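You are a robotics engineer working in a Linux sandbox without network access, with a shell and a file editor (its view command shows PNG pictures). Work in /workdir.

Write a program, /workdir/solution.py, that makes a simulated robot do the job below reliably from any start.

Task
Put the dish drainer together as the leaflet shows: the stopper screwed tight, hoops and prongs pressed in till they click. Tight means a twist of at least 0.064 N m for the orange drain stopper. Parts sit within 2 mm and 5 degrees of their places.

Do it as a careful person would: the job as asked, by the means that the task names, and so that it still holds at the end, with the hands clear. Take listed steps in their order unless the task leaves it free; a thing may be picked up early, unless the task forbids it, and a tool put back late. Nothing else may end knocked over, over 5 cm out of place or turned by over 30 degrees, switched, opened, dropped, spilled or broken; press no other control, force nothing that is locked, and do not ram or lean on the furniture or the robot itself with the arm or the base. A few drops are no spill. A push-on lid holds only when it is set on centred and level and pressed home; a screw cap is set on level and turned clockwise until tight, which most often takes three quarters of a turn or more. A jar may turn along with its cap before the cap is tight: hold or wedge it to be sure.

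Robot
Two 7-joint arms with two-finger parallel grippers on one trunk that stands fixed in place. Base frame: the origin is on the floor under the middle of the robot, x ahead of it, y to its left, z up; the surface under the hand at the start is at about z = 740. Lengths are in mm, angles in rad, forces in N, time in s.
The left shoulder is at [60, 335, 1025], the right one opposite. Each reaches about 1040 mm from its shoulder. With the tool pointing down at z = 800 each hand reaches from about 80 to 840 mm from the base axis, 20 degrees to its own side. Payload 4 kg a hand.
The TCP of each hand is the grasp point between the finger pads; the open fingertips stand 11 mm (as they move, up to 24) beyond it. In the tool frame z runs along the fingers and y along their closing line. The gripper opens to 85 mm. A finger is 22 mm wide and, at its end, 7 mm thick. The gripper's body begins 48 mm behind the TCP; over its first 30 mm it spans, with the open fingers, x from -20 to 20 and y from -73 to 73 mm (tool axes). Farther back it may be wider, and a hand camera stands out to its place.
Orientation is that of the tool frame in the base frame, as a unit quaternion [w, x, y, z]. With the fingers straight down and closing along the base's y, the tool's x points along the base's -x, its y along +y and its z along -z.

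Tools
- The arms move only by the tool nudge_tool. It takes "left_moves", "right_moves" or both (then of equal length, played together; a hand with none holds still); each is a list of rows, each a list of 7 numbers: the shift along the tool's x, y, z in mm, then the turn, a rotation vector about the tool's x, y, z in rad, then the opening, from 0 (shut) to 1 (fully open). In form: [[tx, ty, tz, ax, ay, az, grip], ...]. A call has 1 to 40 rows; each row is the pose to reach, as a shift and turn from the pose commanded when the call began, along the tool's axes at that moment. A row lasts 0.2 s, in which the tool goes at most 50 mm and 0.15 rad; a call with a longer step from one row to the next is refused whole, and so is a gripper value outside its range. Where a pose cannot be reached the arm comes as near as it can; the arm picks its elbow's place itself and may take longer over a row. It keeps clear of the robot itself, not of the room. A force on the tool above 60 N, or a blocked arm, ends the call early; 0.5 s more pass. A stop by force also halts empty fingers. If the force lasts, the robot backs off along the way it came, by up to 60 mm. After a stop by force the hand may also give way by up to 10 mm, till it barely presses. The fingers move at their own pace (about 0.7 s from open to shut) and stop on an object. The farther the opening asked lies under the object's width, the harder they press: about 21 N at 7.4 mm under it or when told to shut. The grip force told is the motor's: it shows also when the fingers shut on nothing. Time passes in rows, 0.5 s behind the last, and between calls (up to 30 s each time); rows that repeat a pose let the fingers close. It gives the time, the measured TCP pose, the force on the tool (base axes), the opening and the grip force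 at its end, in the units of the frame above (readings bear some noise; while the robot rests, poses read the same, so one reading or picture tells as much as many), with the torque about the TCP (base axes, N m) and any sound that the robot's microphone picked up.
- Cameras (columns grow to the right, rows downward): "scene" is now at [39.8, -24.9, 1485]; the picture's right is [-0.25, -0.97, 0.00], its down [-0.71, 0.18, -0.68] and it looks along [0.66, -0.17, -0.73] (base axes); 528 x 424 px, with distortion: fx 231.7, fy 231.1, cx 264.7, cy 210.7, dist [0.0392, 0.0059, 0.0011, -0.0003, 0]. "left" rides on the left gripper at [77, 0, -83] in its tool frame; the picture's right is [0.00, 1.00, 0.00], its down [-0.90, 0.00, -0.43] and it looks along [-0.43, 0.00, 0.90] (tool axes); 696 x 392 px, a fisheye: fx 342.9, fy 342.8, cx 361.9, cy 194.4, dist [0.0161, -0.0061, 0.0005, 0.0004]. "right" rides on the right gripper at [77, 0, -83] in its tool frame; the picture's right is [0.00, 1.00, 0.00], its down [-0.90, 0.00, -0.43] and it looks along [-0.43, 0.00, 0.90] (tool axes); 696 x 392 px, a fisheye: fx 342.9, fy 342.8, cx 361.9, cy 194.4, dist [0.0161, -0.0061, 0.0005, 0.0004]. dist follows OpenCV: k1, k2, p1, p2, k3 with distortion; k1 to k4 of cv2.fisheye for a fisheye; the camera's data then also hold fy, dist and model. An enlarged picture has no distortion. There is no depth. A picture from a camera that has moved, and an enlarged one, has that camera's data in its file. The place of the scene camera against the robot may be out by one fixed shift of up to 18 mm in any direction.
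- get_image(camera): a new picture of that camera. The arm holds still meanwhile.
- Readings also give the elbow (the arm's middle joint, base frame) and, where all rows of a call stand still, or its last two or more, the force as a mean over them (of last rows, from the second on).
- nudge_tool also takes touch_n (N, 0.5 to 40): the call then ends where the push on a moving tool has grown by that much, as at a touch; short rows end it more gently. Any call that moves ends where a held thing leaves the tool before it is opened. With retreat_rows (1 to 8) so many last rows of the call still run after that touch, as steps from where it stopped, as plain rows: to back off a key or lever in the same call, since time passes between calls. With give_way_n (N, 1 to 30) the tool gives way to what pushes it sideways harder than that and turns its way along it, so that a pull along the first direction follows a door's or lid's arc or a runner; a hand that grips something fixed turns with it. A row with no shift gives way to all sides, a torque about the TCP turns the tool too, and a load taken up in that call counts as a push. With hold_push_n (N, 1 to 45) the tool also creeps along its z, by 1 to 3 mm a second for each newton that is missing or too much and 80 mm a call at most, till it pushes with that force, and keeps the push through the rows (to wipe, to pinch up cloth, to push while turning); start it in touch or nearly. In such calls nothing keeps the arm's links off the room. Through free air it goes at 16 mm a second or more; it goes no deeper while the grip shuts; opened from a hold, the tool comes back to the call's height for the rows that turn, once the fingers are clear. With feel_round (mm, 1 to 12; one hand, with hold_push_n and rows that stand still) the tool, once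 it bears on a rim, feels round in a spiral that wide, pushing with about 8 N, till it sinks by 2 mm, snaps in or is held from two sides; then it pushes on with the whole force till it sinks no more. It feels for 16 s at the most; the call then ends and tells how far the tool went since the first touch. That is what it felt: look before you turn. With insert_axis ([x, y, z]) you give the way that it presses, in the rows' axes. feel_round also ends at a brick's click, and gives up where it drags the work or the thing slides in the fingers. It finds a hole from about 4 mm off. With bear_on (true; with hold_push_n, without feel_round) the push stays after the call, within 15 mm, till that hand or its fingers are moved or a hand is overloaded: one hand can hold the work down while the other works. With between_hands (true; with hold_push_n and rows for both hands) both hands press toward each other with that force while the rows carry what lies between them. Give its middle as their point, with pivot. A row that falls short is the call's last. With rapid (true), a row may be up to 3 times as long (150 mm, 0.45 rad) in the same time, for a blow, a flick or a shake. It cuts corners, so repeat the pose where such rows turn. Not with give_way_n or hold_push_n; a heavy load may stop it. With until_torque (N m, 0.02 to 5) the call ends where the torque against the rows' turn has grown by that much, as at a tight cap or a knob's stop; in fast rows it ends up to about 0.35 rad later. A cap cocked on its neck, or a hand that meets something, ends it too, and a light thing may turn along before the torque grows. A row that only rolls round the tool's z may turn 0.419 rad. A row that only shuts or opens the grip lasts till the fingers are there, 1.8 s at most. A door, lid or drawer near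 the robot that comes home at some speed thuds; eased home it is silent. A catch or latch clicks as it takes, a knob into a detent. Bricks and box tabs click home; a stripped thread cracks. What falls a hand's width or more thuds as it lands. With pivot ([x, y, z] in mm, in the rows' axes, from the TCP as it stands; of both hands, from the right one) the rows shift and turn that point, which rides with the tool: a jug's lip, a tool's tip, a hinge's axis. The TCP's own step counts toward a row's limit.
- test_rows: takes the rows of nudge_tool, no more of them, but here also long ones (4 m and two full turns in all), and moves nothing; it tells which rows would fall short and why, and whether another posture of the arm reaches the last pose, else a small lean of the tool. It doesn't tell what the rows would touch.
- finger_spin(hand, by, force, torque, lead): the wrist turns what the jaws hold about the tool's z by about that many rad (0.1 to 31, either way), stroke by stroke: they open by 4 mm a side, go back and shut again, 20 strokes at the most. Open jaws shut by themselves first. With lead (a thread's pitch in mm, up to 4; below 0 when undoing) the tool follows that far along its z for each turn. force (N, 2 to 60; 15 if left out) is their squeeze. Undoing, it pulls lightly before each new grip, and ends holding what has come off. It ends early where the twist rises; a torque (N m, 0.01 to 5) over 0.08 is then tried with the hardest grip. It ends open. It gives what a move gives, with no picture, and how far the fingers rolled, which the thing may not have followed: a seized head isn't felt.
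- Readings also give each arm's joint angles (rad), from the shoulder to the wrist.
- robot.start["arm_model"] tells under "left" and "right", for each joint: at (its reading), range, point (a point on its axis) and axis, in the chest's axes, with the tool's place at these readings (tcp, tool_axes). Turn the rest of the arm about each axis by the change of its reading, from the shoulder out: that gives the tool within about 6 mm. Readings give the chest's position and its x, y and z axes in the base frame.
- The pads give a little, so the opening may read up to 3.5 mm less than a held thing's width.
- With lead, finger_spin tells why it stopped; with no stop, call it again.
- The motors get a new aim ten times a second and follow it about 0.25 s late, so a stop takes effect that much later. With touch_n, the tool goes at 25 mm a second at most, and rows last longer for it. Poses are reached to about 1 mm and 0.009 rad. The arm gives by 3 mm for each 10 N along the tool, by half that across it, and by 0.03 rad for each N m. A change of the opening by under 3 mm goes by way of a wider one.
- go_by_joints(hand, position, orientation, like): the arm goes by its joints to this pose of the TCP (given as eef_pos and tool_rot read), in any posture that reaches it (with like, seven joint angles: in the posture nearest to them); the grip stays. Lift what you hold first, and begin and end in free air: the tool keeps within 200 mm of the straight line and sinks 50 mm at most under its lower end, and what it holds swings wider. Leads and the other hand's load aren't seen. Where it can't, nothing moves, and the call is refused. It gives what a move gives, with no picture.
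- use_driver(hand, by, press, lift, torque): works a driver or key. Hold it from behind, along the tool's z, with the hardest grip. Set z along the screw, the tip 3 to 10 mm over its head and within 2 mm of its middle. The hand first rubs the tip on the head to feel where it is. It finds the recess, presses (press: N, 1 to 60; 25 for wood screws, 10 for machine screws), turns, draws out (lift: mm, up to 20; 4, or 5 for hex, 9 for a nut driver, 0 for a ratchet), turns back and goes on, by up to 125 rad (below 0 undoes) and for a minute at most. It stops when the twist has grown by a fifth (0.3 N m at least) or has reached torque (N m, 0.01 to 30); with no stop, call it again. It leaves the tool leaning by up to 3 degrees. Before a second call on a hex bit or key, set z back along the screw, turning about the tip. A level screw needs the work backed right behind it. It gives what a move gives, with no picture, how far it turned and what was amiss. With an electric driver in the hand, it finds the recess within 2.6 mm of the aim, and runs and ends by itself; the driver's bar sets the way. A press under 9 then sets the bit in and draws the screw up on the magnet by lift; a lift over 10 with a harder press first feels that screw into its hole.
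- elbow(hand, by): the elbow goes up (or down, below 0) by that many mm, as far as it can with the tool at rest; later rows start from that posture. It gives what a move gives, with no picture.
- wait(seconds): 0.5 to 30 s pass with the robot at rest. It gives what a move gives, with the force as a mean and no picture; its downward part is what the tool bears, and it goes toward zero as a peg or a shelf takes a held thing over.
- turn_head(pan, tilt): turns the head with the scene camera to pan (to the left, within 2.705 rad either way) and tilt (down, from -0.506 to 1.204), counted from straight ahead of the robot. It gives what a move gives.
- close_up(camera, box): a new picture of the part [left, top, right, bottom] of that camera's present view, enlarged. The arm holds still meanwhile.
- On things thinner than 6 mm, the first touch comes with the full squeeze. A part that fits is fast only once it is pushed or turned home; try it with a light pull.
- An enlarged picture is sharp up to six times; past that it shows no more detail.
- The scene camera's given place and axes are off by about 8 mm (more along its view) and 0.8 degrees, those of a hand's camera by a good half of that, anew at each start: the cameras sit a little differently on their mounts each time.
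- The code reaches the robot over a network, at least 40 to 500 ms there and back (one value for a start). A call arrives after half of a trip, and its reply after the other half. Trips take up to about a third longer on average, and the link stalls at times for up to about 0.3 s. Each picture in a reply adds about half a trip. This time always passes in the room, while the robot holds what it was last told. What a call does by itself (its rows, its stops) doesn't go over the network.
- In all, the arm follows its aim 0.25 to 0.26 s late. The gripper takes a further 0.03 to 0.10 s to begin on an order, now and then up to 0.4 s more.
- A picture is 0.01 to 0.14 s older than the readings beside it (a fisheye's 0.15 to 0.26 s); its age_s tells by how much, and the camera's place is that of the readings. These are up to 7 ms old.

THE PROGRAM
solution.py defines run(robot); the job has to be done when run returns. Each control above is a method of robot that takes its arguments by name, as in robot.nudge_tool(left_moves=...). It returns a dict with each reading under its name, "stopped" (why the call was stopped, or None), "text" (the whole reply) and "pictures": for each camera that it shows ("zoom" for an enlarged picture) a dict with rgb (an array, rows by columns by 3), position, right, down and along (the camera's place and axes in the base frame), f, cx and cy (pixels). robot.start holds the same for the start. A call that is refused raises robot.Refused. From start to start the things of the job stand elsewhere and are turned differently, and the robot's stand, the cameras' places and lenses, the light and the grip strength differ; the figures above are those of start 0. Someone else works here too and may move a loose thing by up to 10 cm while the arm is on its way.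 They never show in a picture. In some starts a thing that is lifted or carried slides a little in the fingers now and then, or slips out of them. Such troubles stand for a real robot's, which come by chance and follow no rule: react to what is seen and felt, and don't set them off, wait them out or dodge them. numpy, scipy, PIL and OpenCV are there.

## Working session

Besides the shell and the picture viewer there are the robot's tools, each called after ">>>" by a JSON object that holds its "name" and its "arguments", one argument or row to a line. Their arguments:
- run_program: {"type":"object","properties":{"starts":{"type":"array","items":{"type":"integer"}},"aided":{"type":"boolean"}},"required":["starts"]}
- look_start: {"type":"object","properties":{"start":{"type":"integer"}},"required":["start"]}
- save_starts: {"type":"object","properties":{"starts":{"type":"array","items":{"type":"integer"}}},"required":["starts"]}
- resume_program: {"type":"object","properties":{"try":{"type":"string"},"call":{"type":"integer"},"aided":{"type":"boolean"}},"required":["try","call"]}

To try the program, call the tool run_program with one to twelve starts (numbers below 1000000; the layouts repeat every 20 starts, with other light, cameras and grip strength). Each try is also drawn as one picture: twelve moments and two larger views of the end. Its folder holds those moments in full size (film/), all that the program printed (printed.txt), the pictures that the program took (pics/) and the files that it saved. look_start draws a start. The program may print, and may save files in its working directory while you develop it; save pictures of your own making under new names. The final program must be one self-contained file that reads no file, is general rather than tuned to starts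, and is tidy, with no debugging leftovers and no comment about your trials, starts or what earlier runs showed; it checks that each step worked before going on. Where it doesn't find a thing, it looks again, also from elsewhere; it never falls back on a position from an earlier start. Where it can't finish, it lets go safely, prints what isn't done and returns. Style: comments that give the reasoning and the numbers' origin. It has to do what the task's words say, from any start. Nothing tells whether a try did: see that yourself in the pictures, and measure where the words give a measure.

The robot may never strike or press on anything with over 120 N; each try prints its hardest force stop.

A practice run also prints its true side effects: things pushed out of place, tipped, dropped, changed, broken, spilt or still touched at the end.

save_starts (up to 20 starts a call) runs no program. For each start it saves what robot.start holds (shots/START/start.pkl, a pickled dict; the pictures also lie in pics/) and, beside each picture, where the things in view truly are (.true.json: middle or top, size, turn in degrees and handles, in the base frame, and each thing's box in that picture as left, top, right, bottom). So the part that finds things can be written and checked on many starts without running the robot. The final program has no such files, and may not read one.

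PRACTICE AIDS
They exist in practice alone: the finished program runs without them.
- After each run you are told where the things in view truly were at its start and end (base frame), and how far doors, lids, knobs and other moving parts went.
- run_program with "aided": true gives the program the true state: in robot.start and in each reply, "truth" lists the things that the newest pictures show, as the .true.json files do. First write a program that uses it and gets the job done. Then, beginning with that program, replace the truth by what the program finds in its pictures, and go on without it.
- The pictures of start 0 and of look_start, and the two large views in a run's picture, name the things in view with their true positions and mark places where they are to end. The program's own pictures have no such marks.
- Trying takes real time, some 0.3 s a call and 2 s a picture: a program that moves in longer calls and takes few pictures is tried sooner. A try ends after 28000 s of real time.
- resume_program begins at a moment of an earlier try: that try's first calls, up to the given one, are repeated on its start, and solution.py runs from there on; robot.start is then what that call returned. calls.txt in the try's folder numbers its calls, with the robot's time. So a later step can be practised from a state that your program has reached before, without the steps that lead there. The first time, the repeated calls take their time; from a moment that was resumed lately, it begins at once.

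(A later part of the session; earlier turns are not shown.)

View /workdir/pics/t.png

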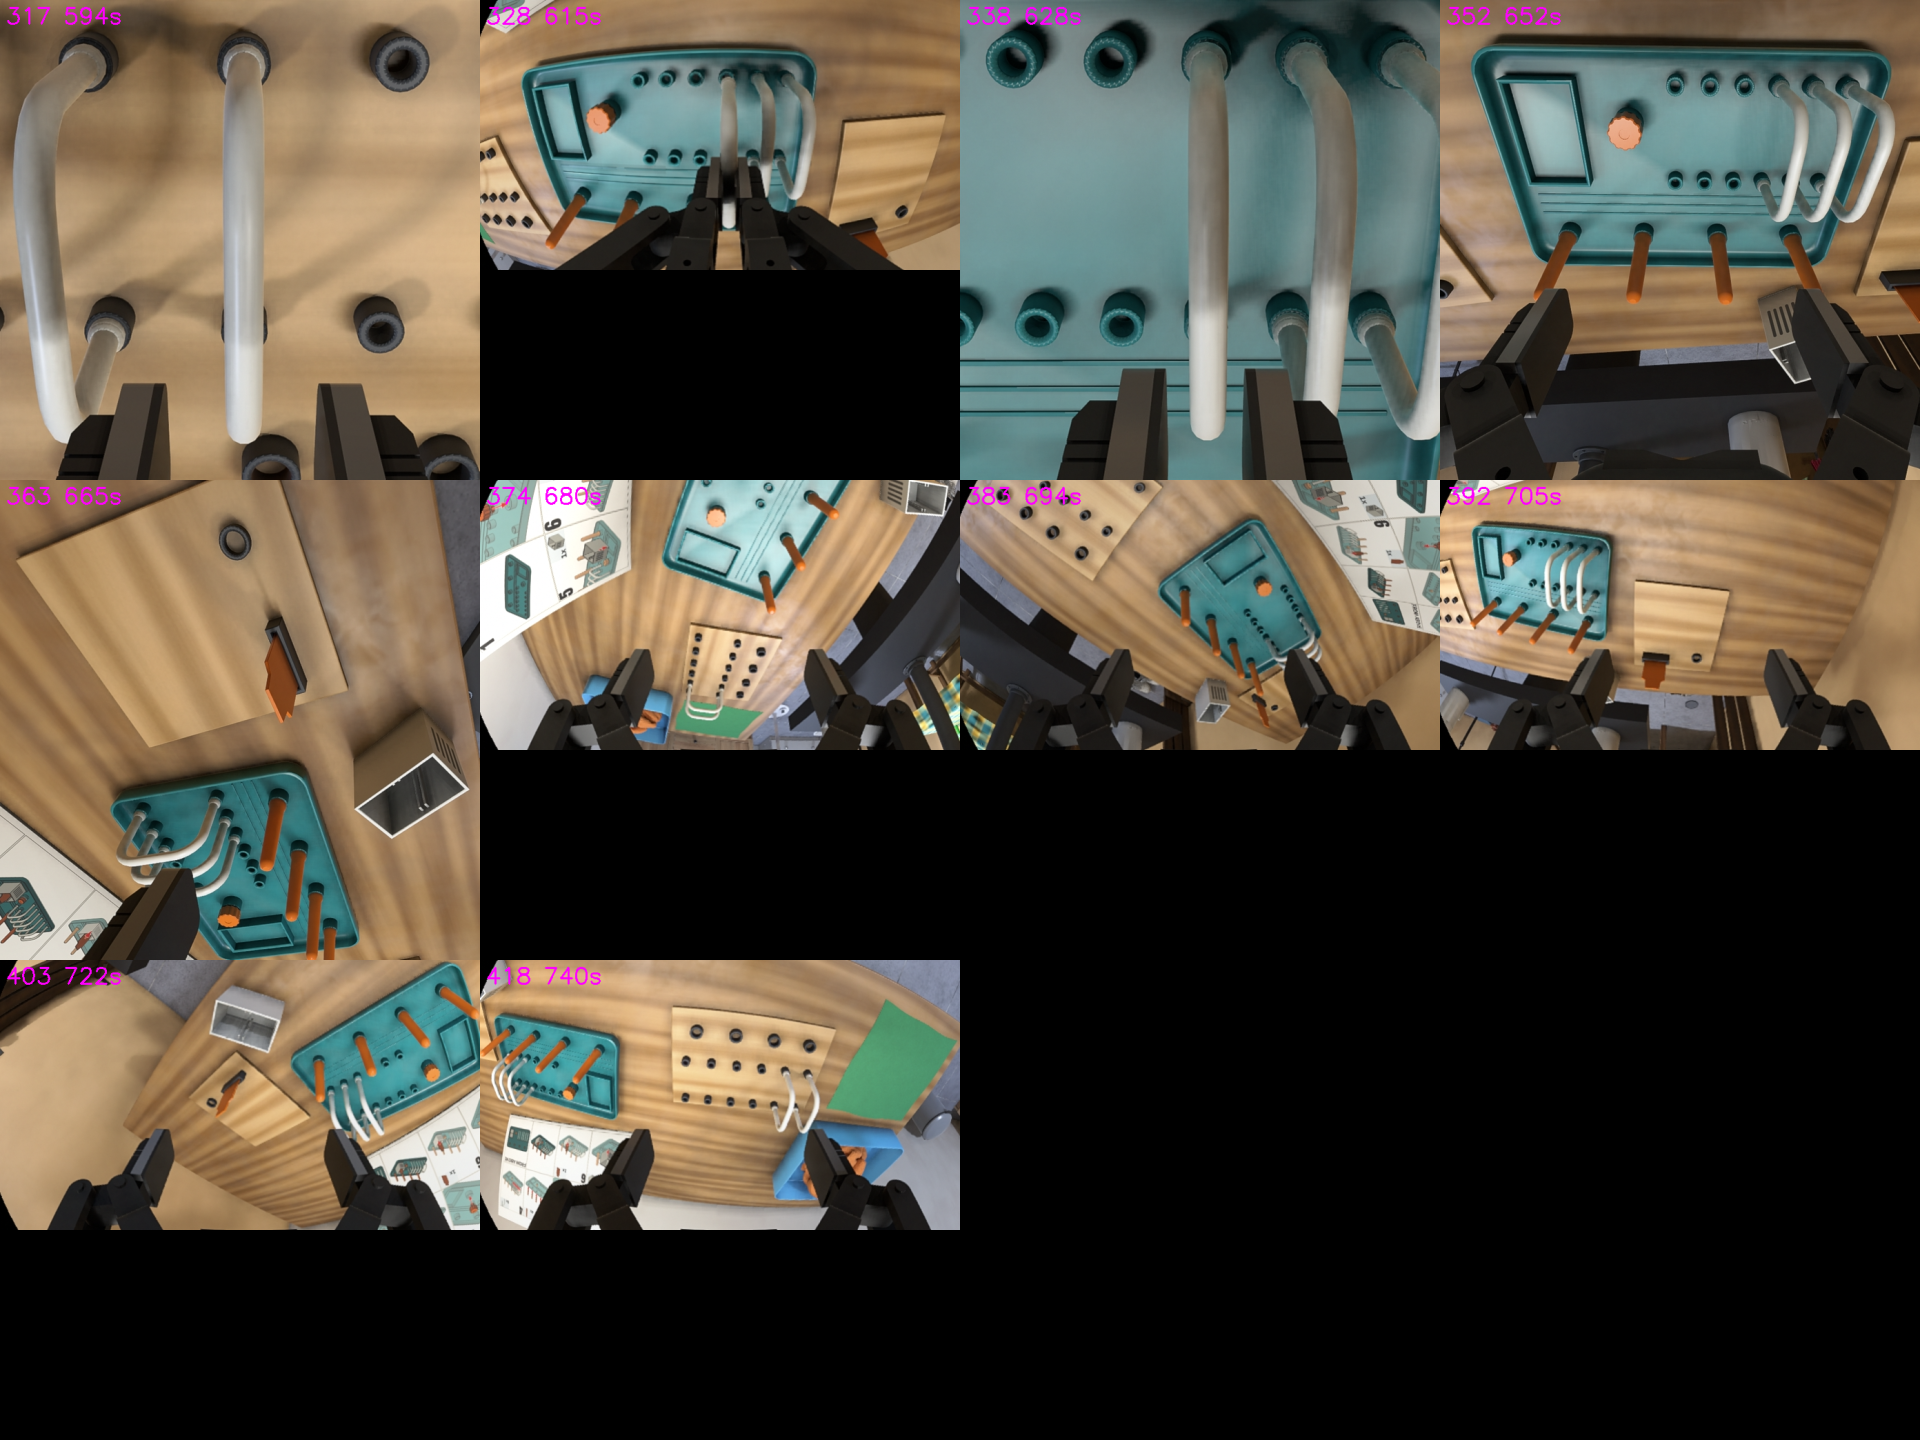

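```bash
cd /workdir; for s in 245 252 247 248 251 243; do echo == $s; cat runs/029_start$s/printed.txt; ls runs/029_start$s runs/029_start$s/film | tr '\n' ' '; echo; done; grep -n "^def \|^class \|    def " solution.py
```

```text
== 245
The dish drainer is put together.
runs/029_start245: calls.txt film film.png pics printed.txt solution.py  runs/029_start245/film: 00_0s.png 01_35s.png 02_59s.png 03_94s.png 04_161s.png 05_216s.png 06_310s.png 07_387s.png 08_538s.png 09_744s.png 10_825s.png 11_922s.png 
== 252
The dish drainer is put together.
runs/029_start252: calls.txt film film.png pics printed.txt solution.py  runs/029_start252/film: 00_0s.png 01_44s.png 02_66s.png 03_106s.png 04_187s.png 05_253s.png 06_362s.png 07_453s.png 08_630s.png 09_869s.png 10_970s.png 11_1095s.png 
== 247
Looking again: the hoop has left the fingers.
Looking again: the holder has left the fingers.
The dish drainer is put together.
runs/029_start247: calls.txt film film.png pics printed.txt solution.py  runs/029_start247/film: 00_0s.png 01_37s.png 02_89s.png 03_159s.png 04_239s.png 05_373s.png 06_519s.png 07_792s.png 08_927s.png 09_1089s.png 10_1341s.png 11_1524s.png 
== 248
The dish drainer is put together.
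runs/029_start248: calls.txt film film.png pics printed.txt solution.py  runs/029_start248/film: 00_0s.png 01_40s.png 02_68s.png 03_108s.png 04_192s.png 05_281s.png 06_353s.png 07_489s.png 08_673s.png 09_882s.png 10_979s.png 11_1088s.png 
== 251
The dish drainer is put together.
runs/029_start251: calls.txt film film.png pics printed.txt solution.py  runs/029_start251/film: 00_0s.png 01_36s.png 02_62s.png 03_97s.png 04_158s.png 05_229s.png 06_286s.png 07_400s.png 08_494s.png 09_684s.png 10_820s.png 11_942s.png 
== 243
Looking again: the hoop has left the fingers.
The dish drainer is put together.
runs/029_start243: calls.txt film film.png pics printed.txt solution.py  runs/029_start243/film: 00_0s.png 01_36s.png 02_77s.png 03_118s.png 04_202s.png 05_293s.png 06_409s.png 07_565s.png 08_783s.png 09_917s.png 10_1078s.png 11_1245s.png 
32:def unit(v):
37:def pose(rotation=np.eye(3), position=(0, 0, 0)):
43:def shift(*v):
47:def up(height):
51:def turn(vector):
55:def inv(T):
59:def apply(T, points):
63:def rotvec(T):
67:def angle(a, b):
71:def yaw_of(T):
75:def nudged(T, step, centre=(0, 0, 0)):
81:def swing(a, b):
93:def block(x, y, z):
97:def circle(radius, z=0.0, n=20):
102:def lathe(*profile, at=(0, 0, 0)):
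107:def plate(half_thickness, *outline):
112:def hoop_pieces():
127:def skin(pieces, spacing, out=0.0):
144:class Model:
147:    def __init__(self, name, colour, pieces, spacing=3.0, round_=False):
156:    def lowest(self, T):
159:    def alike(self, T, near):
165:    def apart(self, A, B):
173:def middle_of(thing):
203:def walls(centre, inner, outer, top):
243:def fingertip(gap):
248:def finger_boxes(gap):
257:def hand_boxes(gap):
280:class Shot:
283:    def __init__(self, picture, gap, lens=np.eye(4), tint=1.0):
295:    def corrected(self, lens, tint):
300:    def pixels(self, c):
309:    def project(self, points):
312:    def within(self, uv, margin=0.0):
316:    def pick(self, image, uv):
322:    def paint(self, depth, pieces):
331:    def cover(self, things=()):
344:    def smooth(self):
347:    def colour(self, name):
353:    def plan_view(self, image, corner, size, z, step, things=()):
362:def ramp(x, low, high):
366:def colour_class(rgb, name):
383:def tint_of(shots, table):
398:def outline_edges(model, shot, M):
430:def picture_normals(shot, M, points, tangents):
435:def rising_edges(shot, M, points, tangents, brighter):
442:def rectangle(centre, half, z, spacing):
453:def base_walls():
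478:def edges_of(model, shot, M):
492:def seek_edges(model, shot, M, reach, cover):
511:    def sample(image):
534:def edges_in_view(model, T, shots, others):
539:def fit_edges(model, shots, places, sigma, reaches, covers):
552:        def misses(x):
571:def share_of(agree):
576:def refine(model, T, shots, sigma, reaches, others=(), axes=np.eye(4), centre=None):
582:    def placed(x):
587:    def places(x):
597:def consensus(shots, colour, corner, size, z, step, least=2):
603:def base_candidates(shots, table):
622:def fit_base(T, shots, carried, fitted):
630:def calibrate(T, shots):
637:    def fit(model, lens, T, spread, reaches):
638:        def both(x):
641:        def places(x):
656:class Plan:
661:    def __init__(self, shots, base):
662:        def seen(colour, height):
677:    def shrunk(self, mask, radius):
680:    def footprint(self, model, T, margin):
685:    def at(self, image, points):
689:    def find_board(self, board, others):
712:class Search:
717:    def __init__(self, model, shots, low, high, known, plan):
744:    def spots(self, eye, points):
749:    def read(image, spots):
753:    def agreed(self, points):
758:    def match(self, R, points):
777:    def foot(self, R):
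780:    def score(self, R, p):
792:    def value(self, T):
795:    def scatter(self):
819:    def guesses(self):
847:def places_in(groups):
855:def sharpest(shots, point, count=4):
861:def least_burnt(shots, low, high, count=5):
863:    def shown(shot):
870:def upright(T):
874:def fit_part(model, T, shots, others, spread=4.0):
882:def variants(model, guess, table):
897:def find_parts(model, count, shots, low, high, known, plan, guesses, anywhere=True):
926:def joints_for(T):
928:    def frame(R, about_z, about_y):
931:    def polar(v):
951:def reachable(T):
956:def within_reach(T):
966:def hand_pose(position, lean, yaw):
971:def lean_of(T):
975:def mirrored(T):
980:def wrapped(a):
984:def roll_of(T):
989:def route(A, B, roll):
1001:def rows_through(start, poses, grip, shift_limit=ROW_SHIFT, turn_limit=ROW_TURN):
1015:class Arm:
1018:    def __init__(self, robot, side):
1027:    def call(self, control, **arguments):
1034:    def reading(self):
1039:    def tool(self):
1043:    def gap(self):
1047:    def force(self):
1051:    def joints(self):
1055:    def roll(self):
1058:    def play(self, rows, **options):
1061:    def still(self, count):
1064:    def move(self, *poses, step=ROW_SHIFT, **options):
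1080:    def miss(self, T):
1085:    def settle(self, T, within=1.0):
1091:    def relax(self):
1098:    def open_to(self, gap):
1102:    def rest(self):
1107:    def shot(self, picture):
1112:    def picture(self):
1116:    def close_up(self, points, least=120):
1126:    def look(self, points):
1137:class Scene:
1140:    def __init__(self):
1149:    def table(self):
1152:    def parts(self, without=None):
1156:    def replace(self, part, *by):
1159:    def points(self, without=None):
1165:    def trespass(self, T, work):
1176:    def strain(self, T, work=None):
1188:    def raised(self, T, load=(), height=None):
1193:    def free(self, T, gap, points, margin):
1210:    def bare_poses(self, part, attitude):
1226:    def handy(self, T):
1242:def grasps(point, closing, width, cost=0.0, toward=-Z, tilts=range(-165, 181, 15)):
1251:def endwise(point, width, cost):
1255:def by_cost(lists):
1270:def round_about(axis):
1292:def fishing_grasps(model, T):
1304:def turnings(model, T):
1312:def best_stop(scene, model, poses, points, gaps, grasp, now):
1345:def plan_pick(scene, part, onward, now):
1365:def plan_drag(scene, part, random):
1371:    def crowding(stroke):
1394:def hand_meets(points, gap, margin=0.0):
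1408:def vice_hold(scene, model, right):
1415:def vice_stop(scene, model, grasp, _now):
1428:def view_pose(scene, point, roll, slant, distance, load):
1469:class Surprise(Exception):
1473:class Job:
1474:    def __init__(self, robot):
1488:    def load(self):
1492:    def carried(self):
1495:    def check_grip(self):
1500:    def move(self, *poses, **options):
1507:    def rise(self):
1515:    def travel(self, T):
1526:    def swing_left(self, T):
1534:    def lower(self, T):
1539:    def views(self, points, distance, slant, rolls=ALL_ROUND, zoom=0):
1554:    def wide_view(self, point):
1564:    def base_guesses(self):
1576:    def find_base(self):
1584:    def measure_base(self, T):
1607:    def survey(self, attempt):
1641:    def missing(self, model):
1645:    def box_round(self, point, half):
1649:    def study(self, part):
1658:    def track_base(self, shots, seated=False):
1674:    def track_held(self, shots):
1682:        def fit(start, slide, reaches, doubt):
1697:    def step(self):
1701:    def place(self):
1704:    def offset(self, T):
1708:    def in_socket(self, T):
1713:    def destinations(self, near):
1720:        def to_place(grasp, now):
1733:    def take(self, attempt):
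1738:        def order(part):
1763:    def drag(self, part):
1779:    def pick(self, part, grasp, stop, shots):
1812:    def grip(self, model, grasp, goal, gap):
1826:    def release(self, gap):
1834:    def put_down(self, stop):
1845:    def lay_aside(self):
1853:    def hand_over(self, stop):
1891:    def take_from_vice(self, part, onward):
1905:    def deliver(self):
1927:    def aim(self):
1942:    def insert(self, place):
1950:        def entered():
1973:    def fasten(self, gap, found_there=False):
1997:    def in_place(self, heard):
2013:    def stroke(self, start, by, count):
2023:    def regrip(self, height):
2049:    def tighten(self):
2068:    def screw(self, gap):
2085:    def install(self):
2105:    def look_again(self, attempt):
2113:    def finish(self):
2121:    def work(self):
2129:def run(robot):
```

```bash
cd /workdir && sed -n 1,30p solution.py && sed -n 1000,1135p solution.py
```

```text
"""Put the dish drainer together in the leaflet's order: stopper, four prongs, six hoops,
cutlery holder, divider.

Every thing is a small solid model that is fitted to the edges in the right hand camera's
pictures, after that camera has been calibrated on the drainer base.  Each part is looked at just
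before it is gripped, and again, together with its socket, just before it goes in, so a thing that
was moved or that slid in the fingers is noticed.  A step counts as done only when the click or
the twist was there and the pictures show the part in its place; after any surprise the table is
looked over anew.

The right hand does the work.  A part that isn't upright is first gripped anew: a stout one by way
of the table, a slender one by way of the left hand.  One that has fallen among others is fished
or dragged out.  Lengths are in mm, angles in rad, forces in N; a pose is a 4 x 4 matrix.
"""
import itertools
import math
from collections import namedtuple
from functools import lru_cache, partial

import cv2
import numpy as np
from scipy.ndimage import uniform_filter
from scipy.spatial import ConvexHull, cKDTree
from scipy.spatial.transform import Rotation

# ---------------------------------------------------------------------------- poses

X, Y, Z = np.eye(3)
DEG = math.pi / 180


def rows_through(start, poses, grip, shift_limit=ROW_SHIFT, turn_limit=ROW_TURN):
    """Rows of nudge_tool for straight moves from start through the poses."""
    rows, last = [], start
    for T in poses:
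        step = inv(last) @ T
        by, about = step[:3, 3], rotvec(step)
        n = int(max(np.linalg.norm(by) / shift_limit, np.linalg.norm(about) / turn_limit)) + 1
        for s in np.arange(1, n + 1) / n:
            M = inv(start) @ last @ shift(s * by) @ turn(s * about)
            rows.append([*map(float, M[:3, 3]), *map(float, rotvec(M)), float(grip)])
        last = T
    return rows


class Arm:
    """One arm, with its camera."""

    def __init__(self, robot, side):
        self.robot, self.side, self.reply = robot, side, robot.start
        self.opening = FULL_OPENING
        self.bias = np.eye(4)       # from the TCP's reading to the place that the camera's data give
        self.lens, self.tint = np.eye(4), 1.0
        self.optics = Shot(robot.start['pictures'][side], FULL_OPENING)
        self.snaps = 0
        self.at_rest = True

    def call(self, control, **arguments):
        self.reply, self.at_rest = getattr(self.robot, control)(**arguments), control == 'wait'
        self.snaps += sum(line.count('snap') + line.count('click')
                          for line in self.reply['text'].split('\n') if line.startswith('heard'))
        return self.reply['stopped']

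    @property
    def reading(self):
        w, x, y, z = self.reply[self.side + '_tool_rot']
        return pose(Rotation.from_quat([x, y, z, w]).as_matrix(), self.reply[self.side + '_eef_pos'])

    @property
    def tool(self):
        return self.reading @ self.bias

    @property
    def gap(self):
        return self.reply[self.side + '_finger_gap']

    @property
    def force(self):
        return np.array(self.reply[self.side + '_wrist_force'], float)

    @property
    def joints(self):
        return np.array(self.reply[self.side + '_joint angles'], float)

    @property
    def roll(self):
        return self.joints[6]

    def play(self, rows, **options):
        return self.call('nudge_tool', **{self.side + '_moves': rows}, **options)

    def still(self, count):
        return [[0.0] * 6 + [self.opening / FULL_OPENING]] * count

    def move(self, *poses, step=ROW_SHIFT, **options):
        """Straight through the poses; returns why the move was stopped, or None."""
        poses = list(poses)
        while poses:
            # One call takes 40 rows; under half a turn its rotation vectors stay unambiguous.
            start, count = self.tool, 1
            while (count < len(poses) and np.linalg.norm(rotvec(inv(start) @ poses[count])) < 2.9
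                   and len(rows_through(start, poses[:count + 1], 0, step)) < 39):
                count += 1
            rows = rows_through(start, poses[:count], self.opening / FULL_OPENING, step)
            poses = poses[count - (len(rows) > 39):]
            stopped = self.play(rows[:39] + rows[:39][-1:], **options)
            if stopped:
                return stopped
        return None

    def miss(self, T):
        """How far the tool is from T, in mm; height counts half, and 0.016 rad count as 1 mm."""
        off = (self.tool - T)[:3, 3] * (1, 1, 0.5)
        return max(np.linalg.norm(off), 60 * np.linalg.norm(rotvec(inv(self.tool) @ T)))

    def settle(self, T, within=1.0):
        """The joints stick and slip by about 1 mm, so the aim is repeated till it is met."""
        for _ in range(3):
            if self.miss(T) > within:
                self.move(T, touch_n=8)

    def relax(self):
        """Give way to what presses on the tool, so that the arm doesn't spring when it lets go."""
        for _ in range(3):
            if np.linalg.norm(self.force) > 3:
                T = self.tool
                self.move(T @ shift(GIVE * (T[:3, :3].T @ self.force)))

    def open_to(self, gap):
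        self.opening = float(np.clip(gap, 0, FULL_OPENING))
        self.play(self.still(2))

    def rest(self):
        """A picture is up to 0.26 s older than its readings, so the arm must have come to rest."""
        if not self.at_rest:
            self.call('wait', seconds=0.5)

    def shot(self, picture):
        shot = Shot(picture, self.gap, self.lens, self.tint)
        self.bias = inv(self.reading) @ shot.tool
        return shot

    def picture(self):
        self.rest()
        return self.shot(self.robot.get_image(camera=self.side)['pictures'][self.side])

    def close_up(self, points, least=120):
        """An enlarged square picture that holds the points, at least `least` pixels of the view."""
        self.rest()
        uv = self.optics.pixels(apply(inv(self.tool @ MOUNT @ self.lens), points))
        size = np.array([self.optics.width, self.optics.height])
        side = int(np.clip(np.ptp(uv, axis=0).max() + 24, least, size.min()))
        corner = np.clip((uv.min(0) + uv.max(0) - side) / 2, 0, size - side).astype(int).tolist()
        reply = self.robot.close_up(camera=self.side, box=corner + [c + side for c in corner])
        return self.shot(reply['pictures']['zoom'])

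    def look(self, points):
        """The whole view, and a close-up of the points."""
        return [self.picture(), self.close_up(points)]


# ---------------------------------------------------------------------------- the scene

TABLE = 740.0       # from the task; the base's fitted pose gives it more exactly
TRAVEL = 128.0      # the hand and its load travel this high; a prong in its stand reaches 105
```

```bash
cd /workdir && sed -n 1465,1830p solution.py
```

```text
LEFT_PARK = hand_pose((365, 590, 1120), (0, 0), math.pi)    # out of the right arm's way
ALL_ROUND = (2.1, 0.0, -2.1)    # angles of the wrist's last joint, a third of a turn apart


class Surprise(Exception):
    """Things are not as the last look showed them."""


class Job:
    def __init__(self, robot):
        self.arm, self.left, self.scene = Arm(robot, 'right'), Arm(robot, 'left'), Scene()
        self.troubles = (Surprise, robot.Refused)
        self.held = None        # the part in the fingers, with its pose in the tool frame
        self.grasp = None       # how the fingers closed on it
        self.lost_at = None     # where the hand was when a part left it
        self.fumbled = False    # whether the last pick failed
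        self.deliveries = 0     # how often the part has been brought to its place since it was picked
        self.calibrated = False
        self.random = np.random.default_rng(0)

    # ------------------------------------------------------------------ moving

    @property
    def load(self):
        return [apply(self.held.pose, self.held.model.corners)] if self.held else []

    @property
    def carried(self):
        return [Thing(self.held.model, self.arm.tool @ self.held.pose)] if self.held else []

    def check_grip(self):
        if self.held and self.arm.gap < (self.grasp.width + self.arm.opening) / 2:
            name, self.held, self.lost_at = self.held.model.name, None, self.arm.tool[:3, 3]
            raise Surprise(f'the {name} has left the fingers')

    def move(self, *poses, **options):
        """A move through what should be free air."""
        stopped = self.arm.move(*poses, **options)
        self.check_grip()
        if stopped:
            raise Surprise(f'a move was stopped: {stopped}')

    def rise(self):
        """Straight up to the travel height; slowly at first, out of a stand or past a neighbour."""
        T = self.arm.tool
        height = self.scene.raised(T, self.load)[2, 3] - T[2, 3]
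        if height > 3:
            steps = [h for h in (4, 10, 16, 22, 30, 45, 75, 105) if h < height] + [height]
            self.move(*[within_reach(up(h) @ T) for h in steps])

    def travel(self, T):
        """To the travel height over T."""
        arm = self.arm
        self.rise()
        goal = within_reach(self.scene.raised(T, self.load))
        self.move(*[within_reach(self.scene.raised(P, self.load)) for P in route(arm.tool, goal, arm.roll)])
        # The arm picks its own elbow's place; every plan here counts on the highest one.
        if np.abs(arm.joints - joints_for(goal)).max() > 0.5:
            arm.call('elbow', hand='right', by=200)
            self.move(goal)

    def swing_left(self, T):
        """The left hand to T, through the free air over its side of the table."""
        left = self.left
        stopped = left.move(*map(mirrored, route(mirrored(left.tool), mirrored(T), left.roll)))
        if not stopped and np.abs(left.joints - joints_for(mirrored(T))).max() > 0.5:
            left.call('elbow', hand='left', by=200)
        return stopped

    def lower(self, T):
        """Down to T from above it, feeling for anything in the way."""
        height = self.arm.tool[2, 3] - T[2, 3]
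        self.move(*[within_reach(up(h) @ T) for h in np.arange(0, max(height, 1), 25)[::-1]], touch_n=8)

    def views(self, points, distance, slant, rolls=ALL_ROUND, zoom=0):
        """Pictures of the places from all round, beginning at the side that the hand is on."""
        arm, shots = self.arm, []
        if not self.held:
            arm.opening = FULL_OPENING      # the fingers hide least when they are wide apart
        for roll in rolls[::-1] if arm.roll < 0 else rolls:
            left = list(points)
            while left:
                point = left.pop(np.argmin([np.linalg.norm(p - arm.tool[:3, 3]) for p in left]))
                T = view_pose(self.scene, point, roll, slant, distance, self.load)
                if T is not None:
                    self.travel(T)
                    shots += [arm.close_up(point + block(*[(-zoom, zoom)] * 3))] if zoom else self.wide_view(point)
        return shots

    def wide_view(self, point):
        """A whole picture.  With much of the dark floor in it, the table may be burnt out; a
        close-up is exposed by itself, so such a patch is then taken once more."""
        shot = self.arm.picture()
        red, valid = shot.plan_view(shot.rgb[..., 0], point[:2] - 200, (400, 400), point[2], 10.0)
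        burnt = point + (10.0 * np.argwhere(valid & (red >= BURNT)) - 200) @ (X, Y)
        return [shot, self.arm.close_up(burnt)] if self.calibrated and len(burnt) > 0.06 * valid.sum() else [shot]

    # ------------------------------------------------------------------ looking

    def base_guesses(self):
        """Where the base may be: where it was, then wherever a look over the table shows teal."""
        arm, scene, first = self.arm, self.scene, (480, -240)
        if self.calibrated:
            first = scene.base[:2, 3]
            yield scene.base
        for place in (first, first, (550, 50), (550, -520), (380, -240), (680, -240)):
            shots = self.views([np.r_[place, scene.table]], 480, 0.0, (2.3, -0.4))
            if shots:
                arm.tint = arm.tint if self.calibrated else tint_of(shots, scene.table)
                yield from base_candidates([s.corrected(arm.lens, arm.tint) for s in shots], scene.table)[:2]

    def find_base(self):
        """Look till the base is seen; returns the pictures that showed it."""
        for T in self.base_guesses():
            shots = self.measure_base(T)
            if shots:
                return shots
        raise Surprise('the base is not to be seen')

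    def measure_base(self, T):
        """Fit the base near T from close by; the first time, calibrate the camera on it."""
        arm, scene = self.arm, self.scene
        if self.calibrated:
            shots = self.views([T[:3, 3]], 300, 0.2, (np.clip(arm.roll, -2.3, 2.3),))
            if not shots:
                return []
            # This step's part may be in its socket already.
            T, share = fit_base(T, shots + [arm.close_up(apply(T, BASE.corners))], self.carried,
                                STEPS[:len(scene.fitted) + 1])
        else:
            shots = self.views([T[:3, 3]], 300, 0.3, (2.3, 1.15, 0.0, -1.15, -2.3))
            if len(shots) < 4:
                return []
            lens, T, shares = calibrate((base_candidates(shots, scene.table) + [T])[0], shots)
            share = shares.min()
            if share > BASE_SEEN:
                arm.lens, self.calibrated = lens, True
        if share <= BASE_SEEN:
            return []
        scene.base = T
        return [s.corrected(arm.lens, arm.tint) for s in shots]

    def survey(self, attempt):
        """Find the loose parts: on both sides of the base, and wherever one was lost.

        Later attempts look from other sides, and farther afield."""
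        scene = self.scene
        shots = self.find_base()
        middle = scene.base[:3, 3]
        places = [middle + (dx, dy, 0) for dx, dy in ((-90, 340), (-170, -170), (40, -280), (-130, -380))]
        if attempt > 2:
            places += [middle + (dx, dy, 0) for dx, dy in ((-200, -450), (120, -450), (-200, 0), (0, 520))]
        if scene.plan is not None:
            places.append(middle)
        if self.lost_at is not None:
            places.append(np.r_[self.lost_at[:2], scene.table])
        shots += self.views(places, 380, 0.25, np.add(ALL_ROUND, (0, 0.45, -0.45)[attempt % 3]))
        scene.plan, scene.obstacles, scene.loose, stands = Plan(shots, scene.base), [], [], []
        for board in BOARDS:
            T = scene.plan.find_board(board, scene.obstacles)
            if T is not None:
                scene.obstacles.append(Thing(board.model, T))
                stands += [Thing(model, T @ place) for model, place in board.places]
        stands.append(Thing(self.step.model, self.place))
        low, high = np.r_[150, middle[1] - 620, scene.table], middle + (260, 680, 115)
        # What is found hides its own pixels from the later searches, so the plainest cases go first.
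        for anywhere, model in itertools.product((False, True), (HOLDER, STOPPER, PRONG, DIVIDER, HOOP)):
            count, guesses = self.missing(model), [] if anywhere else [T for kind, T in stands if kind is model]
            if count and (anywhere or guesses):
                scene.loose += find_parts(model, count, shots, low, high, scene.parts(), scene.plan, guesses, anywhere)
        # Under a bright light most views burn a level face out, and would outvote the others.
        if self.lost_at is not None and self.missing(self.step.model):
            low, high = self.box_round(self.lost_at, 160)
            shots = least_burnt(shots, low, high)
            scene.loose += find_parts(self.step.model, 1, shots, low, high, scene.parts(), scene.plan, [])

    def missing(self, model):
        """How many parts of this kind are neither fitted nor seen."""
        return sum(step.model is model for step in STEPS) - sum(part.model is model for part in self.scene.parts())

    def box_round(self, point, half):
        """The lower and upper corner of the room that parts near the point may take up."""
        return np.r_[point[:2] - half, self.scene.table], np.r_[point[:2] + half, self.scene.table + 115]

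    def study(self, part):
        """The part as close, slanting views show it (None if it isn't there), and these views."""
        model, scene, centre = part.model, self.scene, middle_of(part)
        shots = self.views([centre], 250, 0.45, zoom=model.radius + 15)
        others = scene.parts(without=part)
        found = shots and find_parts(model, 1, shots, *self.box_round(centre, 70), others, scene.plan, [part.pose])
        scene.replace(part, *found)
        return (found + [None])[0], shots

    def track_base(self, shots, seated=False):
        """Fit the base anew, best at this step's socket: it slides easily."""
        scene, near = self.scene, self.step.pose[:3, 3]
        fitted = STEPS[:len(scene.fitted) + seated]
        others = [Thing(model, scene.base @ T) for model, T in fitted] + scene.loose + self.carried
        T, share = refine(BASE, scene.base, shots, (3, 3, 0.5, 0.003, 0.003, 0.02), (4, 2, 1.2, 0.8), others,
                          centre=near)
        if share < 0.6 and edges_in_view(BASE, scene.base, shots, others) < 100:
            return      # the camera of a hand that leans far looks past the base
        if share < 0.6:
            T, share = max((T, share), fit_base(scene.base, shots, self.carried, fitted), key=lambda fit: fit[1])
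        if share < BASE_SEEN:
            raise Surprise('the base is not where it was')
        scene.base = turn(Z * yaw_of(T))
        scene.base[:3, 3] = apply(T, near) - apply(scene.base, near)

    def track_held(self, shots):
        """Fit the part in the fingers.  The flat pads let it slide only in their plane, and a hoop
        roll about its wire.  One view tells a slide along its line of sight badly, above all for
        the small stopper, so a slide is believed only where it fits clearly better."""
        model, tool, gripped = self.held.model, shots[0].tool, inv(self.grasp.tool)
        pad = apply(self.grasp.tool, (0, 0, fingertip(self.grasp.width) - 10))
        rolling = 0.03 if model is HOOP else 0.01

        def fit(start, slide, reaches, doubt):
            T, share = refine(model, tool @ start, shots, (slide, 0.4, slide, rolling, 0.02, rolling),
                              reaches + (4, 2.5, 1.5, 1, 0.8), self.scene.parts(), tool, pad)
            return share - doubt, inv(tool) @ T

        fits = [fit(gripped, 1.2, (), 0), fit(gripped, 5 if model is STOPPER else 12, (9, 6), 0.07)]
        # A slide by more than a slender part's thickness can lead the fit astray: start all round.
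        if model in CLICKING and max(share for share, _ in fits) < 0.7:
            starts = [self.held.pose] + [shift(x, 0, z) @ gripped for x, z, _ in circle(9, n=8)]
            fits += [fit(start, 4, (5,), 0.22) for start in starts]
        self.held = Thing(model, max(fits, key=lambda fit: fit[0])[1])

    # ------------------------------------------------------------------ picking up

    @property
    def step(self):
        return STEPS[len(self.scene.fitted)]

    @property
    def place(self):
        return self.scene.base @ self.step.pose

    def offset(self, T):
        """The pose T of this step's part, in the frame of its place."""
        return inv(self.place) @ self.step.model.alike(T, self.place)

    def in_socket(self, T):
        off = self.offset(T)
        return (math.hypot(*off[:2, 3]) < 3 and off[2, 3] < MOUTH[self.step.model] - 2
                and angle(off[:3, 2], Z) < 0.25)

    def destinations(self, near):
        """Where this step's part may go, the best first: its place, else somewhere to be gripped
        anew.  Each is a function of the grasp and the tool's pose that gives a stop or None."""
        model, scene = self.step.model, self.scene
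        points = scene.points(without=near)
        places = turnings(model, up(THREAD * (model is STOPPER)) @ self.place)

        def to_place(grasp, now):
            if grasp.cost < (math.inf if model in RESTS else FIRM):
                return best_stop(scene, model, places, points, DROP_GAPS, grasp, now)
            return None

        yield to_place
        if model in VICE_HOLDS:
            yield partial(vice_stop, scene, model)
        for rest in RESTS.get(model, ()):
            halves = (0, math.pi) if abs(rest[2, 2]) < 0.5 else (0,)
            poses = [T @ turn(Z * half) for T in scene.bare_poses(near, rest) for half in halves if scene.handy(T)]
            yield partial(best_stop, scene, model, poses, points, DROP_GAPS)

    def take(self, attempt):
        """Pick up a part for this step.  One on the base is in the way, so it goes first; one
        that has fallen elsewhere goes last, when there is most room round it."""
        model, scene = self.step.model, self.scene

        def order(part):
            on_base = (np.abs(apply(inv(scene.base), middle_of(part))[:2]) < (170, 120)).all()
            return (not self.in_socket(part.pose), not on_base, not upright(part.pose),
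                    np.linalg.norm(middle_of(part) - SHOULDER))

        for part in sorted((part for part in scene.loose if part.model is model), key=order):
            shots = []
            if model not in CLICKING or not upright(part.pose) or self.in_socket(part.pose) or self.fumbled:
                part, shots = self.study(part)
            if part is None:
                continue
            # One that has just escaped the fingers is first moved, or it would do so again.
            if self.fumbled and not upright(part.pose) and self.drag(part):
                return
            for onward in (*self.destinations(part), None):
                plan = plan_pick(scene, part, onward, self.arm.tool)
                if plan:
                    self.fumbled = True     # till it is lifted
                    self.pick(part, *plan, shots)
                    return
            # Every fourth time such a part is passed over, so that it can't hold up the others.
            if attempt % 4 < 3 and self.drag(part):
                return
        raise Surprise(f'no {model.name} is seen where it can be gripped')

    def drag(self, part):
        """Bear lightly on the part with the shut fingers and draw it along; False if it can't be reached."""
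        arm, plan = self.arm, plan_drag(self.scene, part, self.random)
        if plan is None:
            return False
        T, stroke = plan
        self.rise()
        arm.opening, self.fumbled = 0, False
        self.travel(T)
        self.lower(up(10) @ T)
        arm.settle(up(10) @ T)
        arm.move(up(-5) @ T, step=1.5, touch_n=2)
        arm.play(arm.still(3) + rows_through(arm.tool, [shift(stroke) @ arm.tool], 0, 2.5), hold_push_n=3)
        self.rise()
        return True

    def pick(self, part, grasp, stop, shots):
        """Come down on the part, checking that it is still as the shots show it, and grip it."""
        arm, scene, model, T = self.arm, self.scene, part.model, stop.pose
        others = scene.parts(without=part) + [thing for thing in scene.obstacles if thing.model is LEFT_HAND]
        self.rise()
        arm.opening = stop.gap
        self.travel(T @ grasp.tool)
        # Look from the travel height, and again from just over the part if that is much lower.
        # One that wasn't studied must fit better: a hoop shifted along its bar still gets 0.6.
        top, least = apply(T, model.corners)[:, 2].max() - scene.table, 0.45 if shots else 0.66
        for again in range(1 + (top < scene.headroom - 50)):
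            if again:
                self.lower(scene.raised(T @ grasp.tool, height=top + 15))
            shots = shots + [arm.close_up(apply(T, model.corners))]
            fit, share = fit_part(model, T, shots[-1:], others)
            if share < least:
                raise Surprise(f'the {model.name} is not where it was')
            if not upright(T):      # a single view can't tell a tilt from a shift
                fit, _ = fit_part(model, T, shots, others)
            T = model.alike(fit, T)
        goal = T @ grasp.tool
        self.lower(up(12) @ goal)
        arm.settle(up(12) @ goal)
        # A slender part that lies flat is gripped as deep as may be: down to what it lies on.
        deeper = 6 * (model in VICE_HOLDS and grasp.cost >= FIRM)
        if arm.move(up(-deeper) @ goal, step=2.5, touch_n=4):
            arm.relax()
            if arm.tool[2, 3] > goal[2, 3] + 4:
                raise Surprise(f'the fingers met something over the {model.name}')
        self.grip(model, grasp, goal, stop.gap)
        scene.replace(part)
        self.deliveries = 0

    def grip(self, model, grasp, goal, gap):
        """Shut the fingers on a part that would sit as the grasp says with the tool at the goal."""
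        arm = self.arm
        off, points = inv(arm.tool) @ goal, apply(inv(grasp.tool), model.skin)
        # A hard squeeze shoots out what only the very tips of the pads can reach; 3 mm give 8 N.
        shallow = points[abs(points[:, 0]) < 11, 2].min() > fingertip(grasp.width) - 4
        arm.open_to(shallow * (grasp.width - 3))
        if not 0.7 * grasp.width + 0.3 * arm.opening - 0.5 < arm.gap < 1.1 * grasp.width + 3:
            arm.open_to(gap)
            raise Surprise(f'the fingers did not close on the {model.name}')
        # Closing has centred the part between the pads; along them it is where it was seen.
        self.held = Thing(model, shift(off[0, 3], 0, off[2, 3]) @ turn(Y * rotvec(off)) @ inv(grasp.tool))
        self.grasp = Grasp(inv(self.held.pose), arm.gap, grasp.cost)

    def release(self, gap):
        self.arm.relax()
        part, self.held = self.carried[0], None
        self.arm.open_to(gap)
        return part
```

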